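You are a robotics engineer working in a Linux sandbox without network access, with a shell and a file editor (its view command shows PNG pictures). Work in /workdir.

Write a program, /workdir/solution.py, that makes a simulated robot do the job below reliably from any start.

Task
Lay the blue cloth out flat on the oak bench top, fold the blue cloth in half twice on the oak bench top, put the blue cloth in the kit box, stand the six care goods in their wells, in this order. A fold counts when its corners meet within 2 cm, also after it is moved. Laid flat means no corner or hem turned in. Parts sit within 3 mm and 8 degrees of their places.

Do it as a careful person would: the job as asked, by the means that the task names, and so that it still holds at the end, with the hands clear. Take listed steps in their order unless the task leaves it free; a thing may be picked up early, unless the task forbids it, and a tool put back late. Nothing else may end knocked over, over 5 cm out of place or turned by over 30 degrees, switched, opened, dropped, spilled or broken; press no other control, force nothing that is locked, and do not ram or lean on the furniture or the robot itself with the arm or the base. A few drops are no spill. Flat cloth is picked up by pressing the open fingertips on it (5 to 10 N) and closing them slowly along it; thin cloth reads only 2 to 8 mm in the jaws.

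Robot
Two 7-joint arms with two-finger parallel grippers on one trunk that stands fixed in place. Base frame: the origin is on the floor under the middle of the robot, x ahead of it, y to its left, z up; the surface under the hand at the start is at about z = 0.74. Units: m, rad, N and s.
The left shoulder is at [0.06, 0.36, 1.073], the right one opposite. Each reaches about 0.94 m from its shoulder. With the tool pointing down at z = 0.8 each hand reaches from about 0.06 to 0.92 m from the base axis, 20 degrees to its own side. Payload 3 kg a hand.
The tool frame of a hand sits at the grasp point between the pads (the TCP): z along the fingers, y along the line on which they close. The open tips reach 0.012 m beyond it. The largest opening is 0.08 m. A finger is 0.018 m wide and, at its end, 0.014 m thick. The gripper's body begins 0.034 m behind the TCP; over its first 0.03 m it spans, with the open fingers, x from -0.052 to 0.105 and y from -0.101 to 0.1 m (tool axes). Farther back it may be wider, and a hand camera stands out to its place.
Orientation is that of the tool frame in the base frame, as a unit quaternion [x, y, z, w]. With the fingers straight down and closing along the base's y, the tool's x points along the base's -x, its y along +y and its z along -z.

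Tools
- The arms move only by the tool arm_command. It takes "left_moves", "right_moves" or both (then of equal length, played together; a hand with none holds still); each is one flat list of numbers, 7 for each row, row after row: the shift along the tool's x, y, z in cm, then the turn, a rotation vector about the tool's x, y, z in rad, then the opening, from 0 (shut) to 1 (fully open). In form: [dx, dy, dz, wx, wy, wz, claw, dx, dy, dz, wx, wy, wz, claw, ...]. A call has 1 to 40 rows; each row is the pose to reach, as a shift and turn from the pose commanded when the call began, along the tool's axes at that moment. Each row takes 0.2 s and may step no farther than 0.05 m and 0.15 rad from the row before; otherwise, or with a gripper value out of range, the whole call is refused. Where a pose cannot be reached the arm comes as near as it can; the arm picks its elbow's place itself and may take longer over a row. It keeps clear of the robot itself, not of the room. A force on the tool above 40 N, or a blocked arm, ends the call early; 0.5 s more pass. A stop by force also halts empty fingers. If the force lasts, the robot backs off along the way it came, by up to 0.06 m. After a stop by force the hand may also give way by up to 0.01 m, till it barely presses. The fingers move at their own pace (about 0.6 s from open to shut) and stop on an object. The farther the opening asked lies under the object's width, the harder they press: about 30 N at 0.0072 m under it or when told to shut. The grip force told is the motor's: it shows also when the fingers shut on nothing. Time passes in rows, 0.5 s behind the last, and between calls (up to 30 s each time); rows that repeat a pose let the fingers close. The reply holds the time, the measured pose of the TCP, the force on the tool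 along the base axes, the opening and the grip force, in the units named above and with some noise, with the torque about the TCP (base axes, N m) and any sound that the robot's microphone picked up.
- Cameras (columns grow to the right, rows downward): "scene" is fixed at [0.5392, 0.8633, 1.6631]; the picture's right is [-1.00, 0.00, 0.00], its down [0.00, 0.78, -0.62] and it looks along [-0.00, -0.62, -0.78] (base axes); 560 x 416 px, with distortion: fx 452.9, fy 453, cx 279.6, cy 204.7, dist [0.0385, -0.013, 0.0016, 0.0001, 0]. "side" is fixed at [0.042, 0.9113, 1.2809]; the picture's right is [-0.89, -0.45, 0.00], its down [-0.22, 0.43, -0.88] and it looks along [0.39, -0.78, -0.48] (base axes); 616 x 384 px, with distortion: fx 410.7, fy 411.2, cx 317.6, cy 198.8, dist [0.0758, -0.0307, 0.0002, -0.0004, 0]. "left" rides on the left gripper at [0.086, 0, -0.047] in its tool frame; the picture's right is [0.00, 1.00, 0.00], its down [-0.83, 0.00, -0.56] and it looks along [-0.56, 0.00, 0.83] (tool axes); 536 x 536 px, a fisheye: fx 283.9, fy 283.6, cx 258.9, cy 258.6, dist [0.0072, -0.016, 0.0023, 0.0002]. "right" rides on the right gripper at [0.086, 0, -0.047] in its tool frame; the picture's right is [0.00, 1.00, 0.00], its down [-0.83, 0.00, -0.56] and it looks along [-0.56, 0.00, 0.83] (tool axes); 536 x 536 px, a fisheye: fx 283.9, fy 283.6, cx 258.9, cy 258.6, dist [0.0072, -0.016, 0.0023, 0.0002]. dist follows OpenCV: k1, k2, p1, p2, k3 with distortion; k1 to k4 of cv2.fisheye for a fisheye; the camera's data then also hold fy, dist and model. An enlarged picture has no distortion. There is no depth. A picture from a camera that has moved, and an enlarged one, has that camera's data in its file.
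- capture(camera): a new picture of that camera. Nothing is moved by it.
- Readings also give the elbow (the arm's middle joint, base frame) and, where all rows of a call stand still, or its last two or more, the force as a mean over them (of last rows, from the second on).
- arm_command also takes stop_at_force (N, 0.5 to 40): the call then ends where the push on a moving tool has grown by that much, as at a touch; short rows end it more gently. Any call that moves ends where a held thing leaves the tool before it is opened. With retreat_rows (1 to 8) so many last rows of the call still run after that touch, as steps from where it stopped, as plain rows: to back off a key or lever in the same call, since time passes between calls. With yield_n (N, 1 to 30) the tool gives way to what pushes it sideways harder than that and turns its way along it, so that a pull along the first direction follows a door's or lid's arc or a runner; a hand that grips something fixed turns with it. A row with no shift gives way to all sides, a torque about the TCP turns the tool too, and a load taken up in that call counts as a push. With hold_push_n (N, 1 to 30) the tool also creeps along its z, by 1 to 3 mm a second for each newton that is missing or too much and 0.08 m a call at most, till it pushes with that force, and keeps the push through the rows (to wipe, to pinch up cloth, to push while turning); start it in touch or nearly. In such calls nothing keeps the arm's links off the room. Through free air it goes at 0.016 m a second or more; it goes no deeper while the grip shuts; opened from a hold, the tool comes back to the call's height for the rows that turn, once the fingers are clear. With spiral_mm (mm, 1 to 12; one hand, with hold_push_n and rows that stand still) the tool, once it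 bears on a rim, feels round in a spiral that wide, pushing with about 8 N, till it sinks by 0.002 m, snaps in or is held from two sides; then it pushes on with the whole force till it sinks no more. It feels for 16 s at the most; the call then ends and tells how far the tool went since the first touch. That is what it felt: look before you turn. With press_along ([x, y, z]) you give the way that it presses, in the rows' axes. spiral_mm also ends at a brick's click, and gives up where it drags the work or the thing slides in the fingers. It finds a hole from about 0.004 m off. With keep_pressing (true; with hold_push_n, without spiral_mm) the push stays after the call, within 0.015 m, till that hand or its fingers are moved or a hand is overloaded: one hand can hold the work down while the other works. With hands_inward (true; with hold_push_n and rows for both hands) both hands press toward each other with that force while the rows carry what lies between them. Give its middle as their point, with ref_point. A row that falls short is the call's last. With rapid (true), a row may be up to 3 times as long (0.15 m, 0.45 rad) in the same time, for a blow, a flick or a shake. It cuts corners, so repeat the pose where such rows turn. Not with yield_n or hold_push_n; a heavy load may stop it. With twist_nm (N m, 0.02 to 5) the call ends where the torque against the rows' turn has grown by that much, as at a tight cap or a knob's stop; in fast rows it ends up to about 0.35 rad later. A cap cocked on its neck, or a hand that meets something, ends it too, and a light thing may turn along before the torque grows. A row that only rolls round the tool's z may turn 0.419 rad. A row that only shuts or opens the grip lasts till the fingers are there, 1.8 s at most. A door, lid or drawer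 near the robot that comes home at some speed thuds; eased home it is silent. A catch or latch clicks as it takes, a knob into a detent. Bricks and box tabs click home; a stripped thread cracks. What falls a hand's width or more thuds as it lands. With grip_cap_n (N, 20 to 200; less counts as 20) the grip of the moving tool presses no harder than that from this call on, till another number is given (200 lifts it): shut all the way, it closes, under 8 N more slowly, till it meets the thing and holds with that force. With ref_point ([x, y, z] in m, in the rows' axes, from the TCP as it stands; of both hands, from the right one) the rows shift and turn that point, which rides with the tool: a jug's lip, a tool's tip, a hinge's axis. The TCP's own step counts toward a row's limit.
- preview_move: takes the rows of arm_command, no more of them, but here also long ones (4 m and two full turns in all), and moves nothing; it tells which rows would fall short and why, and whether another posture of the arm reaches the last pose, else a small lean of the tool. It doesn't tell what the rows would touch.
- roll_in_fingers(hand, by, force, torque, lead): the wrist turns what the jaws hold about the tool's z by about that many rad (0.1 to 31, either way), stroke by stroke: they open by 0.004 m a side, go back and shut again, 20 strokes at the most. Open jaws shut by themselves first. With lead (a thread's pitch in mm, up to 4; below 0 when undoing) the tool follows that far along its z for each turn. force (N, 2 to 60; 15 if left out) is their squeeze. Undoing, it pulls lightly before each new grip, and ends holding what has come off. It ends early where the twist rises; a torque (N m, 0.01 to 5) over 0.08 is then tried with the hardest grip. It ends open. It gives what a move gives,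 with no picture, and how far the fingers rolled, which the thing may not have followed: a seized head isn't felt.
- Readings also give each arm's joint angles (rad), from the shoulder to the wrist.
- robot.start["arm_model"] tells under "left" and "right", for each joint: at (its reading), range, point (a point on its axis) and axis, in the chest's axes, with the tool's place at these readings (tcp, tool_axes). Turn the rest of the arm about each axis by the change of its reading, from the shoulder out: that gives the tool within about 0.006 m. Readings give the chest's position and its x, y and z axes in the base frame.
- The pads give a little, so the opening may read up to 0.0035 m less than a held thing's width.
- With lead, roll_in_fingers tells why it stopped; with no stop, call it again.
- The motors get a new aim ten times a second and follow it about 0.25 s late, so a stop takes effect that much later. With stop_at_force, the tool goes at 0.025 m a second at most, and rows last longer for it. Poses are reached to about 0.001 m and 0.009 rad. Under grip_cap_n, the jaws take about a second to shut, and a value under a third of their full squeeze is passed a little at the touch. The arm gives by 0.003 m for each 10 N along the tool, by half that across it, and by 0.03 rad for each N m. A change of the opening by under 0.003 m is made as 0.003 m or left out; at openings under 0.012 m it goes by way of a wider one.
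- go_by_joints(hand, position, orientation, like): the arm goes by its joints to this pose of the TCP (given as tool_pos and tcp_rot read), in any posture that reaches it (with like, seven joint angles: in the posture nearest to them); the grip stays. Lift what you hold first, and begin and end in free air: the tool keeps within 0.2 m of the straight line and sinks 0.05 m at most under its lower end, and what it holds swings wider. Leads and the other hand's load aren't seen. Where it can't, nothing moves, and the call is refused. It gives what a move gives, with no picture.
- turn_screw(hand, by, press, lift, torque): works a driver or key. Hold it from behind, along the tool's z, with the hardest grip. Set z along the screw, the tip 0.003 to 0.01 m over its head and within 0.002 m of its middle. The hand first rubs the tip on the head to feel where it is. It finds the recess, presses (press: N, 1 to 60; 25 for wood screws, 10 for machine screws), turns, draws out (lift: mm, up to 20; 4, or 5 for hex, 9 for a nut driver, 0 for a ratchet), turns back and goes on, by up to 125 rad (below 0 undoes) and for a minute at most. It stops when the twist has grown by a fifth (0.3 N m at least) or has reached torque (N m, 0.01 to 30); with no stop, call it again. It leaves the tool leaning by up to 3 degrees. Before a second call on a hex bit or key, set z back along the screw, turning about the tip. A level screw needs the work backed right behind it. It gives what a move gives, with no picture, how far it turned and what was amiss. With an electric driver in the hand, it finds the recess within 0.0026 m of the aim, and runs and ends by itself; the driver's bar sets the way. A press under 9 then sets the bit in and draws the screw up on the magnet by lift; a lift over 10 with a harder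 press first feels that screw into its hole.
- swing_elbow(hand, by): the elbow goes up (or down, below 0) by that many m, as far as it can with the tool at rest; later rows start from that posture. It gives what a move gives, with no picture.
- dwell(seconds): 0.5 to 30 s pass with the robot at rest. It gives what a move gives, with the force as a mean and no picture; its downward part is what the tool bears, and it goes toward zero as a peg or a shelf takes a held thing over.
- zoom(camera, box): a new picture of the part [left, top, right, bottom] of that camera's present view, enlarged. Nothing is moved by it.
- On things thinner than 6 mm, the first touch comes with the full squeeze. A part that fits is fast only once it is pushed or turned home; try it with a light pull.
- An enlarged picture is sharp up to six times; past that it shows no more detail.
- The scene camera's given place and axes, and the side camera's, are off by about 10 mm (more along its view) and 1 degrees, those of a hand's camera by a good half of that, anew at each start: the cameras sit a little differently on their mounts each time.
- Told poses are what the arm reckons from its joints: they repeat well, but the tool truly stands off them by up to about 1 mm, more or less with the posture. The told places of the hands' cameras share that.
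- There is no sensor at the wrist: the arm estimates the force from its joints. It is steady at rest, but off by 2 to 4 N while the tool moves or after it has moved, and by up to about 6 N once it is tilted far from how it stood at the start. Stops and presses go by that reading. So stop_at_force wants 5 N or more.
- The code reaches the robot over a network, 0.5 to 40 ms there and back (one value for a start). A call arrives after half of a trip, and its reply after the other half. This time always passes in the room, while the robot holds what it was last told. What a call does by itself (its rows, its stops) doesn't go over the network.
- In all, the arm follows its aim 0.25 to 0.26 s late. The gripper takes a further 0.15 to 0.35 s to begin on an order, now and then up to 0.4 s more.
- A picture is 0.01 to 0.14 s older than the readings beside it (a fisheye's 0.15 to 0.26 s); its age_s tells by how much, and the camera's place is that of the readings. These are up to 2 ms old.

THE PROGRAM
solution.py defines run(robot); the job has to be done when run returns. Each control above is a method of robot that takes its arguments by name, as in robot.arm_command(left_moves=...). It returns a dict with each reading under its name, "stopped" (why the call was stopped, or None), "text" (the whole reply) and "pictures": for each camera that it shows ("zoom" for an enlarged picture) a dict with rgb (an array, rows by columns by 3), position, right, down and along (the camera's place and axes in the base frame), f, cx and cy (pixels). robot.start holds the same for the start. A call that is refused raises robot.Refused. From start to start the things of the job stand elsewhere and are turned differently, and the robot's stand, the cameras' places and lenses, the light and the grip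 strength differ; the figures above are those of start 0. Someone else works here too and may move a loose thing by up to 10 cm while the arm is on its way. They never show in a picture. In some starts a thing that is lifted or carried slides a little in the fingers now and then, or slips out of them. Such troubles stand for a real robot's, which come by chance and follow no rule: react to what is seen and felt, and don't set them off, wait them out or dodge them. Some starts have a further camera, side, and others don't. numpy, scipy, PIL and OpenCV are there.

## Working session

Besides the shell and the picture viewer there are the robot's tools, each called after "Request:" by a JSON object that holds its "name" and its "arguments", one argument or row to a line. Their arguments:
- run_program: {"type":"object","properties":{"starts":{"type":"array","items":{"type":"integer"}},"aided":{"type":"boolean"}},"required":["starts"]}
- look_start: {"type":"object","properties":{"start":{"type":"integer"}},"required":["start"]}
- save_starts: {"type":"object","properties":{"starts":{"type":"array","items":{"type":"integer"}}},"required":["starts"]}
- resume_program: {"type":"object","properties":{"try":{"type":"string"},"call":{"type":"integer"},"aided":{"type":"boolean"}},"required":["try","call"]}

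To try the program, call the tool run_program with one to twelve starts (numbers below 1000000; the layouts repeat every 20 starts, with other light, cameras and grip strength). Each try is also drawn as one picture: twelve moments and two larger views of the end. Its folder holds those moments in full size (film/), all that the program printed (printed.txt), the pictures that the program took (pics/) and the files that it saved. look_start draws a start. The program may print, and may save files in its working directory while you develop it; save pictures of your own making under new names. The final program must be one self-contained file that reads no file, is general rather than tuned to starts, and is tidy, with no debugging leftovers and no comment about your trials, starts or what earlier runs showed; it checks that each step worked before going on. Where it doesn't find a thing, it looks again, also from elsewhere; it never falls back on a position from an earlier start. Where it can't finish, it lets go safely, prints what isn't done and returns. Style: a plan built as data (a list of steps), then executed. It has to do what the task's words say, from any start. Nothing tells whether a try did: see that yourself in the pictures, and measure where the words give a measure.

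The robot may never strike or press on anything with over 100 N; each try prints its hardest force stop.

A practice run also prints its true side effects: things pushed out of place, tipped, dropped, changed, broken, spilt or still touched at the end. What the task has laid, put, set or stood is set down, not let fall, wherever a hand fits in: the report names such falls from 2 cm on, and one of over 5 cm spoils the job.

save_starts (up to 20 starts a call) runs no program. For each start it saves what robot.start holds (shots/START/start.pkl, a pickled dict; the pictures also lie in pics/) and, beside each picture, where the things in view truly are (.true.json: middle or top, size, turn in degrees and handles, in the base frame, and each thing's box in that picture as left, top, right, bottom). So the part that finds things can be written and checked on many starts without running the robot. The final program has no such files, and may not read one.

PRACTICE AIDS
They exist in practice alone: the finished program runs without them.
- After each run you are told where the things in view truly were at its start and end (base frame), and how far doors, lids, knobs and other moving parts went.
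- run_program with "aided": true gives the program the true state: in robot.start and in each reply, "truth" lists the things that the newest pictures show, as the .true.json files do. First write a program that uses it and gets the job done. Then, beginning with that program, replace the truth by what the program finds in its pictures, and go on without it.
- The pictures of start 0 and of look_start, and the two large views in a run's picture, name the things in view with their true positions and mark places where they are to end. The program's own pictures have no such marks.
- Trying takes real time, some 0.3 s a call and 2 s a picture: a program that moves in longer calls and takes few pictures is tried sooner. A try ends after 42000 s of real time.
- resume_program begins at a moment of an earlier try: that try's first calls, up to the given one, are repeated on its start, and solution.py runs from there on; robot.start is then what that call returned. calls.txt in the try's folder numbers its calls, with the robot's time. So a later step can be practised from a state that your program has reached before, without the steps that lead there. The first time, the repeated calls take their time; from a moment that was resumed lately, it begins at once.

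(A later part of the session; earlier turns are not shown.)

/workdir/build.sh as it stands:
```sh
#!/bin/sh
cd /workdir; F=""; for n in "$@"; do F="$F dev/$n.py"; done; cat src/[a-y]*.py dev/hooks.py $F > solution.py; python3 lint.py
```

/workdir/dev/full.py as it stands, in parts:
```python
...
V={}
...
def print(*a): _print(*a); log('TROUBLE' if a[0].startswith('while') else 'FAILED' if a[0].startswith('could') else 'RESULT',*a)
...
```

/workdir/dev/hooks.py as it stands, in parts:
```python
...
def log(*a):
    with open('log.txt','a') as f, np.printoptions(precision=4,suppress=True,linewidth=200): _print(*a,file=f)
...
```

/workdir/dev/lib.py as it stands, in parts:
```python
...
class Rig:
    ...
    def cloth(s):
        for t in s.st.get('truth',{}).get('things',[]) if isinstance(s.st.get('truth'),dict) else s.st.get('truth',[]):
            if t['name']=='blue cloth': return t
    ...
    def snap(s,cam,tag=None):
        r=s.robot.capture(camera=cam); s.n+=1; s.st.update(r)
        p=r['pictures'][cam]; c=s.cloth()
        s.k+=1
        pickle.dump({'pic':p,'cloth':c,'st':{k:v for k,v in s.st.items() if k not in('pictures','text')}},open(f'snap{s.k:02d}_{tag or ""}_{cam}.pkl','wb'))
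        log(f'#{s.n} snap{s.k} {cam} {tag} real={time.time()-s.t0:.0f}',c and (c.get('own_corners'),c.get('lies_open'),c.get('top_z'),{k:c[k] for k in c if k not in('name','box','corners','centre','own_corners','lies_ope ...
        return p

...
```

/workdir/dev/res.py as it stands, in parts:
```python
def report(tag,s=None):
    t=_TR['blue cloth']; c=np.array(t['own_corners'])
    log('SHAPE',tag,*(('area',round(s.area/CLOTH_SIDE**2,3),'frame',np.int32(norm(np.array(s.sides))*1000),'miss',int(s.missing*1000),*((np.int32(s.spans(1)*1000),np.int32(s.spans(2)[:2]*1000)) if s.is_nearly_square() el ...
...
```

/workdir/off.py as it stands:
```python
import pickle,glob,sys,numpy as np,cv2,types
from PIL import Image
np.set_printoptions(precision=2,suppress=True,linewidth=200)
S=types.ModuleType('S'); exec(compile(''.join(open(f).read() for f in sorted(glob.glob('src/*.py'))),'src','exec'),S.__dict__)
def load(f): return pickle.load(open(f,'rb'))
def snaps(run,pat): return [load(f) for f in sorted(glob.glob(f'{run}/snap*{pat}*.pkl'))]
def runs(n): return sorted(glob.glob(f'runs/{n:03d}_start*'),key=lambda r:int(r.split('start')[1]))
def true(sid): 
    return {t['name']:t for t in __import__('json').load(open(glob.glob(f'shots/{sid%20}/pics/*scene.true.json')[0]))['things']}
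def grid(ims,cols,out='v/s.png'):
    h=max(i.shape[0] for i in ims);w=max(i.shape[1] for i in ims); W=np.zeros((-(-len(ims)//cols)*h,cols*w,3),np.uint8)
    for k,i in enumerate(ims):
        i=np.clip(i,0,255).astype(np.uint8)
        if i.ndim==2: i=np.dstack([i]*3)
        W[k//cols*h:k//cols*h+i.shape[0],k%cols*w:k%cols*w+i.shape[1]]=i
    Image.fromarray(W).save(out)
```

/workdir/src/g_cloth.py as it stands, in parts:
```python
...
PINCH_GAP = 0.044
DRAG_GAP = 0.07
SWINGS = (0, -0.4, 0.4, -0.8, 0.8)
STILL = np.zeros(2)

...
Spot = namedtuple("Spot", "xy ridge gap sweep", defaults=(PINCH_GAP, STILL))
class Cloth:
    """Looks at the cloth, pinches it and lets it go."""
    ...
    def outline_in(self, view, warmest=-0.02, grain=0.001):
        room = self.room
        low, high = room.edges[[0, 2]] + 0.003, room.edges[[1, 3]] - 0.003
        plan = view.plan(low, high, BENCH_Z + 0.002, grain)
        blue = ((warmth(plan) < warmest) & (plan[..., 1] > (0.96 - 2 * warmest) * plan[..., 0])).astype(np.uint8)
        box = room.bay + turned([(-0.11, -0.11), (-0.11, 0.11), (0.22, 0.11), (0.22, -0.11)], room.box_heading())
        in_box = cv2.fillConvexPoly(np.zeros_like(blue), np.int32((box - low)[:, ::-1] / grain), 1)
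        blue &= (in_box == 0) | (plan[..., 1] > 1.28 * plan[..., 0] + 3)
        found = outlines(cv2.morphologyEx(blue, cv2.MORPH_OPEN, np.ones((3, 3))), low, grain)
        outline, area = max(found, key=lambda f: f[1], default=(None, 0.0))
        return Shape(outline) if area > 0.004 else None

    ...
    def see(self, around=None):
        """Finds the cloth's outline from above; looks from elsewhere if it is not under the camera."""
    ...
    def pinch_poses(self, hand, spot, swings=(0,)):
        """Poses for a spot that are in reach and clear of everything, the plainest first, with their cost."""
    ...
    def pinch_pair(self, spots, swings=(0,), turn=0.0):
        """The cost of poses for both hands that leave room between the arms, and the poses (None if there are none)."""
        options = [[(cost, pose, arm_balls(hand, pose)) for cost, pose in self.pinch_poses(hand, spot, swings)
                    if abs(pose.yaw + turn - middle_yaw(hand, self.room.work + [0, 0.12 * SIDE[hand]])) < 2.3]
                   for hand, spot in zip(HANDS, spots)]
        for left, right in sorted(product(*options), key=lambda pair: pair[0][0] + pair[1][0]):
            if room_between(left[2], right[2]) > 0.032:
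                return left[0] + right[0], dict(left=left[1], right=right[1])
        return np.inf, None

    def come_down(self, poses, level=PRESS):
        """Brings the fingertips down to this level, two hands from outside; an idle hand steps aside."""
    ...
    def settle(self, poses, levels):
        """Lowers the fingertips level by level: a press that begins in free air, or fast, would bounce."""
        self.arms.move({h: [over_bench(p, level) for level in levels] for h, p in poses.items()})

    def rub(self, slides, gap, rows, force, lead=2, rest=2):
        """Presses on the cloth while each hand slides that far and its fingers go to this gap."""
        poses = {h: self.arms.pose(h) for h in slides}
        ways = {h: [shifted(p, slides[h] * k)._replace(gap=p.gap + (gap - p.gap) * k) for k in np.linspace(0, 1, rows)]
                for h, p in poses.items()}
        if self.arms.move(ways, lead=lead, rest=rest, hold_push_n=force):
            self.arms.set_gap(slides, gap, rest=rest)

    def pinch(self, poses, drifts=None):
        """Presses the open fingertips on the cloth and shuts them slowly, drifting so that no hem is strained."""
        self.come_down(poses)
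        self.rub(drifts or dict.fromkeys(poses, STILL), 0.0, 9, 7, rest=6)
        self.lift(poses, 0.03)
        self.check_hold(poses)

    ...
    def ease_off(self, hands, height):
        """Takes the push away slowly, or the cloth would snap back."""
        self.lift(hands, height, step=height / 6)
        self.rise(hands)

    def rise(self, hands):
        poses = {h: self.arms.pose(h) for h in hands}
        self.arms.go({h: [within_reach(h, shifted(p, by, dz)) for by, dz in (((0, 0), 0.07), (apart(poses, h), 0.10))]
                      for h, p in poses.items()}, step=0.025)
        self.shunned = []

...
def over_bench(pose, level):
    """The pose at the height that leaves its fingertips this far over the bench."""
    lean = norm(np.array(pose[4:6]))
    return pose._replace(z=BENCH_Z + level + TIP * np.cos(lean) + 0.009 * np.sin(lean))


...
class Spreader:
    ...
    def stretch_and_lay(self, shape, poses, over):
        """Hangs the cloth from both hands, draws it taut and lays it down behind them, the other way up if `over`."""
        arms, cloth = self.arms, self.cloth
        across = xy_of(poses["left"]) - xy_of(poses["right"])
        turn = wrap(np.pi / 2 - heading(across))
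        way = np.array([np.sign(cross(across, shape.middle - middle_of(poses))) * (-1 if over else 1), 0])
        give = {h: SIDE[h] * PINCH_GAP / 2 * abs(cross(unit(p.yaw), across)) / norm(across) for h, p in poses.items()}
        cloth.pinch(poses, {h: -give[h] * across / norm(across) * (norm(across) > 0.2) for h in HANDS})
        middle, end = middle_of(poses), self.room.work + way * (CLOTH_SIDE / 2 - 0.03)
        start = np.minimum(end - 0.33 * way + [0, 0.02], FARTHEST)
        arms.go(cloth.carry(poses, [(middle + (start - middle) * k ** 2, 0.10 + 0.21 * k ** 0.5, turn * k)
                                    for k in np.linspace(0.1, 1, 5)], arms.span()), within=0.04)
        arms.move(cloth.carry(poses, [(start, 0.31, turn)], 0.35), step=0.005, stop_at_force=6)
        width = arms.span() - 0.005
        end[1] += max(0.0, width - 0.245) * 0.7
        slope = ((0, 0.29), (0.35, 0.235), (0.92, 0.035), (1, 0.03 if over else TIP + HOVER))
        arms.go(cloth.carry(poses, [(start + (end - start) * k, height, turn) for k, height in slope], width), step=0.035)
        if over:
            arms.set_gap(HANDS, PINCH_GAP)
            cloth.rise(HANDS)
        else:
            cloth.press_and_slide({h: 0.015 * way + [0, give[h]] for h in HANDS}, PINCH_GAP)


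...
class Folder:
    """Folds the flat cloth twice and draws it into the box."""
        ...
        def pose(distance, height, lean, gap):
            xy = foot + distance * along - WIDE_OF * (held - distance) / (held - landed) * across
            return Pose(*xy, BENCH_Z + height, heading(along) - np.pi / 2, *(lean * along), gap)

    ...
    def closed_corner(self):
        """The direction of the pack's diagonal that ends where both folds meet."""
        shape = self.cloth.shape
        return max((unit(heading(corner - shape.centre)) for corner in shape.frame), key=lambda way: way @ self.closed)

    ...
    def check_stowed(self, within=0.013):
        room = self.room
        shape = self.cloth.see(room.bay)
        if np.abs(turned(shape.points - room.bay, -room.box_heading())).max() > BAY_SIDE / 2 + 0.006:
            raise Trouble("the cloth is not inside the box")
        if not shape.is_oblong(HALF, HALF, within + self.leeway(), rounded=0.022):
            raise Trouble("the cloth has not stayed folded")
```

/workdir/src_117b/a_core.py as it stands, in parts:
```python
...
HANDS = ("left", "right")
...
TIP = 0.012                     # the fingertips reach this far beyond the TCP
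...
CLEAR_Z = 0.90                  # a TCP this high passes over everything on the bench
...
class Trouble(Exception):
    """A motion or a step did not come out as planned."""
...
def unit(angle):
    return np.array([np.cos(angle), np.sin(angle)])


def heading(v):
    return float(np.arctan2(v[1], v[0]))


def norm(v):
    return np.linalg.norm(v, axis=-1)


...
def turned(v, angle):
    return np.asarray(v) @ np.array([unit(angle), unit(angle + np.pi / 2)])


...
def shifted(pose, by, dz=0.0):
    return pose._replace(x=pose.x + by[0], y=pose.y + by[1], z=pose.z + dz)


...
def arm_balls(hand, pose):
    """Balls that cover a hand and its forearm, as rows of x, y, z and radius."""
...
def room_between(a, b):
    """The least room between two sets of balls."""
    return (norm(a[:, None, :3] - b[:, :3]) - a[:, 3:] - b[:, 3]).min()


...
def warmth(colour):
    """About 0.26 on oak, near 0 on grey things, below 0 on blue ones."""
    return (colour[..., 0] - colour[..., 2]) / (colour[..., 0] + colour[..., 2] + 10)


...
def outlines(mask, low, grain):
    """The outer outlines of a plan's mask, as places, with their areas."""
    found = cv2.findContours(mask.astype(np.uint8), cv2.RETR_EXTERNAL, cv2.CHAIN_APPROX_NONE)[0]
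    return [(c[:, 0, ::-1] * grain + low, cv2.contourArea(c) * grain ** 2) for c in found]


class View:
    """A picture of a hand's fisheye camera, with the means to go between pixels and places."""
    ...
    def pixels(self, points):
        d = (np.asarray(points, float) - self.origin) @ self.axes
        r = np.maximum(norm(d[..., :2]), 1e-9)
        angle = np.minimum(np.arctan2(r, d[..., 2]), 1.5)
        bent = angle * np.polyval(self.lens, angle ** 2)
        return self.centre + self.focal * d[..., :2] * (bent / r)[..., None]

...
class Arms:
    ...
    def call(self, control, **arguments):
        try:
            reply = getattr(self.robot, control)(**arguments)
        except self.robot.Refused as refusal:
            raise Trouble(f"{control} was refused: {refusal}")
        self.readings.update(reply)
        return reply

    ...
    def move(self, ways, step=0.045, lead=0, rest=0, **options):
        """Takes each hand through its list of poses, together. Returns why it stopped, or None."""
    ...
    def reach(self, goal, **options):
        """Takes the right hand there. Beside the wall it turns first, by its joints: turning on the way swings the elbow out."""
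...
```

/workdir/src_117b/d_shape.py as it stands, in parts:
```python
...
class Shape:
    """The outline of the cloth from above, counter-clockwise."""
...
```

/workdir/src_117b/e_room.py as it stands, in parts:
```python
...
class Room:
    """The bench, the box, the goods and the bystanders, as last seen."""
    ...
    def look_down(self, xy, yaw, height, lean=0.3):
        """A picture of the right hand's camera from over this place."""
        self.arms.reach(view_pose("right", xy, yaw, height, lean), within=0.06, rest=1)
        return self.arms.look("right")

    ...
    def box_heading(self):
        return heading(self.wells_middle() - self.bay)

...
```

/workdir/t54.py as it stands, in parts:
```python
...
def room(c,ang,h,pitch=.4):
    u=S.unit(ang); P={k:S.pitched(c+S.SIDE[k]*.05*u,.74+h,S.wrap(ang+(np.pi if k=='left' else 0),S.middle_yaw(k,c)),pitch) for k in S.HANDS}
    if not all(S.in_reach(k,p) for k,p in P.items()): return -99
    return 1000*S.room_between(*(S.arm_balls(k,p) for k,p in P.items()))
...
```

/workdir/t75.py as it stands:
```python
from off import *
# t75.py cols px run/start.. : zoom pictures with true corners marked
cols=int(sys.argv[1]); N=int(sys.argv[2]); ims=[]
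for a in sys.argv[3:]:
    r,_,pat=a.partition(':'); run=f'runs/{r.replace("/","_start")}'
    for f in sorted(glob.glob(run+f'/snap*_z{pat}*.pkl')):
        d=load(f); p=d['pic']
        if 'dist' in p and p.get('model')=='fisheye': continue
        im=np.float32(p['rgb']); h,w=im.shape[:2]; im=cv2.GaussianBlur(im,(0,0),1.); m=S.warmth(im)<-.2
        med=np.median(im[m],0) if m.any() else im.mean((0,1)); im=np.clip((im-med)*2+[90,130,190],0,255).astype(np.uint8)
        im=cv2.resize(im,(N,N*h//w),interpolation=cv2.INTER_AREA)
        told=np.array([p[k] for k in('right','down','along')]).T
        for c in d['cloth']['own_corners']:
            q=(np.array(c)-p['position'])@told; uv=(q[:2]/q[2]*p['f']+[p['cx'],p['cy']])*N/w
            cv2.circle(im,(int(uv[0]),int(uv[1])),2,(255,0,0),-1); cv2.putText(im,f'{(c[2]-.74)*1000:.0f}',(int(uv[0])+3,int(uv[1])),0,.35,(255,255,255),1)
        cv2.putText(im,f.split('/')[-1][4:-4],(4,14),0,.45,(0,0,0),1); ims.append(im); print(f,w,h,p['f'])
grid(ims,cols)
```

View /workdir/v/s.png

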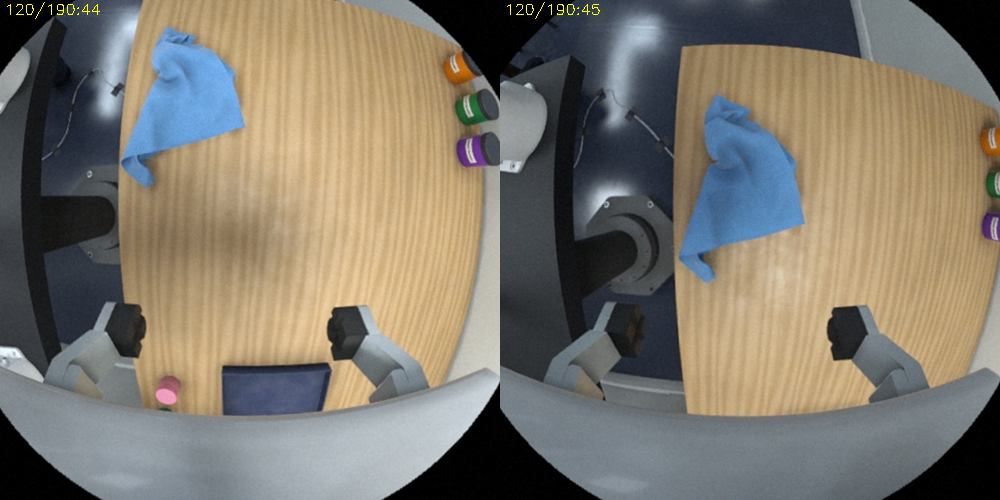

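```bash
cd /workdir && python3 - <<'EOF'
p='/workdir/src/g_cloth.py'; s=open(p).read()
old=s[s.index("        found = outlines(cv2.morphologyEx(blue"):s.index("        return Shape(outline) if area")]
new='''        labels = cv2.connectedComponents(cv2.morphologyEx(blue, cv2.MORPH_OPEN, np.ones((3, 3))))[1]
        bluest = np.argmax(np.bincount(labels.ravel(), ((labels > 0) * (0.02 + (warmth(plan) < -0.2))).ravel()))
        outline, area = max(outlines((labels == bluest) & (labels > 0), low, grain), key=lambda f: f[1], default=(None, 0.0))
'''
s=s.replace(old,new)
s=s.replace("DRAG_GAP = 0.07\n","DRAG_GAP = 0.07\nARM_ROOM = 0.034                # that is kept between the arms\n")
s=s.replace("room_between(left[2], right[2]) > 0.032","room_between(left[2], right[2]) > ARM_ROOM")
s=s.replace('''        cloth.pinch(poses, {h: -give[h] * across / norm(across) * (norm(across) > 0.2) for h in HANDS})
''','''        spare = room_between(*(arm_balls(h, poses[h]) for h in HANDS)) - ARM_ROOM
        share = (norm(across) > 0.2) * spare / max(give["left"] - give["right"], spare, 0.001)
        cloth.pinch(poses, {h: -give[h] * share * across / norm(across) for h in HANDS})
''')
open(p,'w').write(s)
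EOF
cat > t77.py <<'EOF'
from off import *
import re
# box checks: how far the outline reaches beyond the bay
for f in sorted(sum((glob.glob(f'runs/{r}_*/log.txt') for r in sys.argv[1:]),[])):
    d=f[:-8]; L=open(f).read().split('\n'); l=[l for l in L if l.startswith('edges')][0]; v=np.array(list(map(float,re.findall(r'-?\d+\.\d*',l))))
    for i,l in enumerate(L):
        if l.startswith('SHAPE box') or (d.endswith('190') and 'snap45 ' in L[i-1]):
            n=int(re.search(r'snap(\d+)',L[i-1]).group(1)); s=load(glob.glob(d+f'/snap{n:03d}*')[0]); T={t['name']:t for t in s['truth']}
            a=types.SimpleNamespace(); room=S.Room(a); room.edges=v[:4]; 
            if 'kit box' not in T: continue
            room.bay=np.array(T['kit box'].get('top',T['kit box'].get('centre'))[:2]); hd=np.radians(T['kit box'].get('yaw',-90)); room.wells={0:room.bay+.145*S.unit(hd)}
            sh=S.Cloth(a,room).outline_in(S.View(s['pic'],s['mount'])); o=S.turned(sh.points-room.bay,-hd)
            print(d[5:],n,np.int32(1000*o.min(0)),np.int32(1000*o.max(0)),np.int32(1000*(v[4:6]-room.bay)),s['cloth']['top_z'],np.round(sh.middle,2),L[i+1][-30:] if 'FAILED' in L[i+1] else '')
EOF
python3 t77.py 120
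```

```text
120_start181 52 [-74 -66] [76 92] [5 0] 0.77 [ 0.66 -0.31] 
120_start181 76 [-85 -82] [72 75] [5 0] 0.772 [ 0.65 -0.31] he cloth has not stayed foldedTraceback (most recent call last):
  File "/workdir/t77.py", line 8, in <module>
    n=int(re.search(r'snap(\d+)',L[i-1]).group(1)); s=load(glob.glob(d+f'/snap{n:03d}*')[0]); T={t['name']:t for t in s['truth']}
          ^^^^^^^^^^^^^^^^^^^^^^^^^^^^^^^^^^^^
AttributeError: 'NoneType' object has no attribute 'group'
```

```bash
cd /workdir && sed -i "s/n=int(re.search(r'snap(\\\\d+)',L\[i-1\]).group(1))/n=int(re.findall(r'snap(\\\\d+)',' '.join(L[i-4:i]))[-1])/" t77.py && python3 t77.py 120
```

```text
120_start181 52 [-74 -66] [76 92] [5 0] 0.77 [ 0.66 -0.31] 
120_start181 76 [-85 -82] [72 75] [5 0] 0.772 [ 0.65 -0.31] he cloth has not stayed folded
120_start182 37 [-69 -70] [82 78] [ 3 -2] 0.77 [ 0.5  -0.27] he cloth has not stayed folded
120_start182 68 [-77 -66] [76 82] [ 3 -2] 0.774 [ 0.5  -0.26] he cloth has not stayed folded
120_start183 36 [-69 -68] [75 82] [ 4 -1] 0.763 [ 0.61 -0.17] 
120_start183 69 [-77 -74] [71 71] [ 4 -1] 0.774 [ 0.6  -0.16] 
120_start183 93 [-58 -64] [86 79] [ 4 -1] 0.787 [ 0.61 -0.18] 
120_start184 55 [-85 -90] [66 59] [3 0] 0.781 [ 0.64 -0.26] 
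120_start184 84 [-86 -90] [70 66] [3 0] 0.771 [ 0.64 -0.26] 
120_start186 36 [-93 -85] [71 66] [4 0] 0.768 [ 0.49 -0.26] 
120_start186 63 [-69 -70] [81 79] [4 0] 0.769 [ 0.5  -0.27] 
120_start187 51 [-78 -75] [74 71] [2 0] 0.772 [ 0.5  -0.26] 
120_start188 38 [-63 -68] [85 81] [4 0] 0.773 [ 0.46 -0.13] 
120_start188 57 [-60 -68] [88 84] [4 0] 0.773 [ 0.46 -0.13] he cloth has not stayed folded
120_start189 37 [-77 -80] [73 67] [3 0] 0.778 [ 0.55 -0.26] 
120_start189 79 [-90 -91] [71 59] [3 0] 0.783 [ 0.54 -0.26] 
120_start190 40 [-76 -81] [75 69] [5 0] 0.775 [ 0.65 -0.32] 
120_start190 45 [-680 -250] [-392  -63] [5 0] 0.78 [0.49 0.22] 
120_start190 118 [-84 -88] [78 69] [5 0] 0.778 [ 0.65 -0.32] 
120_start193 49 [-71 -71] [72 72] [4 0] 0.78 [ 0.7  -0.21] 
120_start193 80 [-68 -67] [77 80] [4 0] 0.773 [ 0.71 -0.22] 
120_start195 34 [-84 -98] [79 58] [ 3 -2] 0.777 [ 0.68 -0.22] he cloth is not inside the box
120_start195 57 [-63 -70] [81 77] [ 3 -2] 0.776 [ 0.7  -0.22] 
120_start195 78 [-73 -79] [74 69] [ 3 -2] 0.776 [ 0.7  -0.22] 
120_start195 96 [ 18 -98] [138  10] [ 3 -2] 0.86 [ 0.65 -0.29] he cloth is not inside the box
```

```bash
cd /workdir && python3 - <<'EOF'
p='/workdir/src/g_cloth.py'; s=open(p).read()
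s=s.replace("BAY_SIDE / 2 + 0.006:","BAY_SIDE / 2 + 0.013:").replace("rounded=0.022):","rounded=0.03):")
open(p,'w').write(s)
EOF
cat > dev/look.py <<'EOF'
def closeup(F,tag):
    a,room=F.arms,F.room; s=F.cloth.shape; out=-F.closed_corner(); xy=max(s.frame,key=lambda c:c@out)-.012*out
    for k,(d,h) in enumerate(V.get('views',((.14,.2),))):
        v=room.look_down(xy+d*out,room.box_heading()%(2*np.pi)-np.pi/2,h,.3); P=np.array([[*xy,.752]]); uv=v.pixels(P)[0]; r=max(.05/norm(P[0]-v.origin)*v.focal[0],45)
        t=TAG[0]; TAG[0]=f'z{tag}{k}'; a.call('zoom',camera='right',box=[int(np.clip(q,0,535)) for q in (uv[0]-r,uv[1]-r,uv[0]+r,uv[1]+r)]); TAG[0]=t
        log('CLOSE',tag,k,_N[1],np.round(xy,4).tolist(),np.round(out,4).tolist())
def box_stroke(F,level,press):
    a,C=F.arms,F.cloth; out=-F.closed_corner(); start=C.shape.centre+.02*out
    for n in np.arange(.08,.03,-.004):
        if o:=C.pinch_poses('right',Spot(start,heading(out),0.,n*out),SWINGS[:3]): break
    else: raise Trouble('no stroke')
    p=o[0][1]; log('BOXSTROKE',n,level,press); a.reach(p._replace(z=CLEAR_Z)); C.come_down({'right':p},level)
    a.move({'right':[over_bench(shifted(p,n*out),level)]},step=.008)
    if press:
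        C.settle({'right':a.pose('right')},(level-.001,level-.002)); C.rub({'right':STILL},0.,6,6); log('PRESSED',a.pose('right').z-TIP); C.ease_off(['right'],.0035)
    else: C.rise(['right'])
_stow=Folder.stow
def stow(F):
    try: _stow(F); err=None
    except Trouble as e:
        err=e
        if 'stayed' not in str(e): raise
    closeup(F,'a')
    for tag,(level,press) in zip('bcd',V.get('strokes',())):
        box_stroke(F,level,press); report('bx'+tag,F.cloth.see(F.room.bay)); closeup(F,tag)
    if err: raise err
Folder.stow=stow
EOF
./build.sh res full look x; echo "base='110_start158',strokes=((.010,0),(.010,1))" > queue.txt
```

```text
undefined closeups run
attr? room min
attr? goods get
unused start_id
unused thing
```

Request:
{"name": "resume_program", "arguments": {
  "try": "110_start158",
  "call": 130,
  "aided": true
}}

```text
start 158: the program ran to its end; ended at 393 s after 78 calls; force stops 0; side effects: none; picture: runs/122_start158/film.png
truly, at the start (base frame, m): blue cloth middle [0.644, 0.336, 0.758], its own corners [[0.549, 0.361, 0.762], [0.623, 0.332, 0.741], [0.617, 0.275, 0.755], [0.681, 0.449, 0.741]], 29% lying open; oak bench top top [0.69, 0.01, 0.74], turned -90.0 degrees; kit box top [0.6, -0.168, 0.744], turned -90.0 degrees; teal wash bottle middle [0.533, -0.497, 0.775], turned 136.0 degrees; yellow wax stick middle [0.396, -0.26, 0.768], turned -74.0 degrees; pink polish jar middle [0.565, -0.009, 0.761], turned -105.0 degrees; red dusting brush middle [0.408, -0.408, 0.768], turned -8.0 degrees; green silk reel middle [0.446, -0.416, 0.763], turned 88.0 degrees; purple pearl vial middle [0.474, -0.211, 0.765], turned 117.0 degrees; navy kit box middle [0.6, -0.22, 0.753], turned -90.0 degrees
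truly, at the end (base frame, m): blue cloth middle [0.609, -0.143, 0.751], its own corners [[0.668, -0.078, 0.755], [0.661, -0.076, 0.746], [0.662, -0.076, 0.745], [0.665, -0.077, 0.745]], 22% lying open; oak bench top top [0.69, 0.01, 0.74], turned -90.0 degrees; kit box top [0.6, -0.168, 0.744], turned -90.0 degrees; teal wash bottle middle [0.533, -0.497, 0.775], turned 136.0 degrees; yellow wax stick middle [0.396, -0.26, 0.768], turned -74.0 degrees; pink polish jar middle [0.641, -0.438, 0.761], turned -147.0 degrees; red dusting brush middle [0.408, -0.408, 0.768], turned -8.0 degrees; green silk reel middle [0.446, -0.416, 0.763], turned 88.0 degrees; purple pearl vial middle [0.474, -0.211, 0.765], turned 117.0 degrees; navy kit box middle [0.6, -0.22, 0.753], turned -90.0 degrees; purple seed bead jar middle [0.975, 0.33, 0.782], turned -81.0 degrees; orange seed bead jar middle [0.97, 0.51, 0.782], turned -99.0 degrees
```

```bash
cd /workdir; grep -E "CLOSE|SHAPE|TROUBLE|BOXS|PRESS|STOP" runs/122_start158/log.txt | cut -c1-230; python3 t75.py 3 500 122/158
```

```text
SHAPE pre area 0.495 frame [144 291] miss 6 | open 0.51 top 0.755 [ 10 283   6 282 283 282] [[3, 141, -4], [1, 141, 6], [-4, -142, 0], [1, -141, -4]]
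SHAPE f2 area 0.254 frame [143 149] miss 6 | open 0.26 top 0.774 [14  2  4 14 13  6] [[2, 3, 10], [-2, -3, -2], [-1, -1, -3], [2, 2, -4]]
SHAPE sm area 0.253 frame [143 149] miss 13 | open 0.26 top 0.775 [11  3  4 10 10  6] [[2, 2, 7], [-3, -2, -2], [-1, 0, -3], [3, 1, -3]]
SHAPE f3 area 0.253 frame [143 147] miss 12 | open 0.26 top 0.774 [10  3  3 10 10  6] [[-1, -1, 7], [3, 3, -2], [1, 1, -3], [-2, -1, -3]]
SHAPE box area 0.225 frame [144 144] miss 20 | open 0.23 top 0.788 [12  1  4 14 13  5] [[-4, -5, 8], [-1, 2, -2], [0, 3, -3], [4, 1, -3]]
CLOSE a 0 9 [0.6429, -0.0927] [0.6428, 0.766]
BOXSTROKE 0.05599999999999998 0.01 0
SHAPE 0 area 0.231 frame [144 145] miss 16 | open 0.24 top 0.786 [5 1 4 6 6 4] [[1, -1, 4], [-1, 1, -1], [-1, 1, -2], [2, -2, -2]]
SHAPE bxb area 0.231 frame [144 145] miss 16 | open 0.24 top 0.786 [5 1 4 6 6 4] [[1, -1, 4], [-1, 1, -1], [-1, 1, -2], [2, -2, -2]]
CLOSE b 0 12 [0.6579, -0.0783] [0.7047, 0.7095]
BOXSTROKE 0.03599999999999996 0.01 1
PRESSED 0.7483
SHAPE 1 area 0.231 frame [145 148] miss 29 | open 0.22 top 0.795 [11  1  3 10 11  4] [[4, -1, 7], [-3, 1, -2], [-2, 1, -3], [1, 0, -3]]
SHAPE bxc area 0.231 frame [145 148] miss 29 | open 0.22 top 0.795 [11  1  3 10 11  4] [[4, -1, 7], [-3, 1, -2], [-2, 1, -3], [1, 0, -3]]
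CLOSE c 0 15 [0.6628, -0.0782] [0.7143, 0.6998]
runs/122_start158/snap009_za0_right.pkl 536 536 969.1
runs/122_start158/snap012_zb0_right.pkl 536 536 985.5
runs/122_start158/snap015_zc0_right.pkl 536 536 987.9
```

View /workdir/v/s.png

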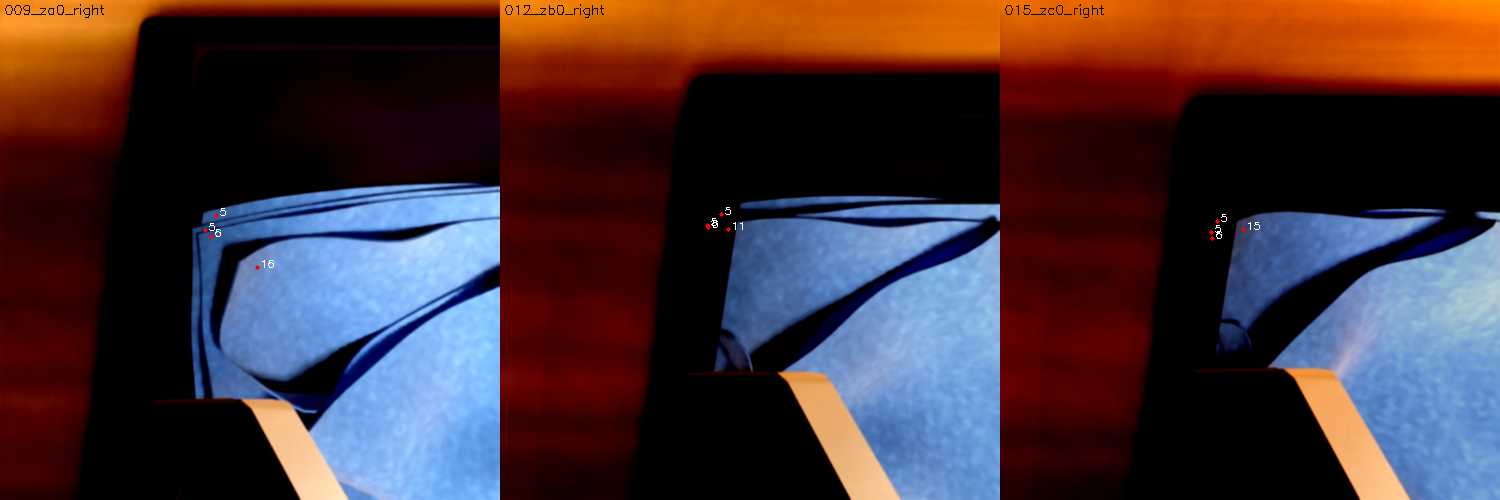

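```bash
cd /workdir && sed -i "s/V.get('views',((.14,.2),))/V.get('views',((.10,.2),(.0,.2)))/; s/-np.pi\/2,h,.3)/-np.pi\/2,h,.45 if d else .2)/" dev/look.py && ./build.sh res full look && python3 - <<'EOF'
L=[]
for k in range(12):
    lv=(.010,.011,.012)[k%3]
    L.append(f"limit=58,loop=1,strokes=(({lv},0),({lv},0))")
open('/workdir/queue.txt','w').write('\n'.join(L))
EOF
cp -r src src_123
```

```text
attr? room min
attr? goods get
unused start_id
unused thing
unused rebuild
```

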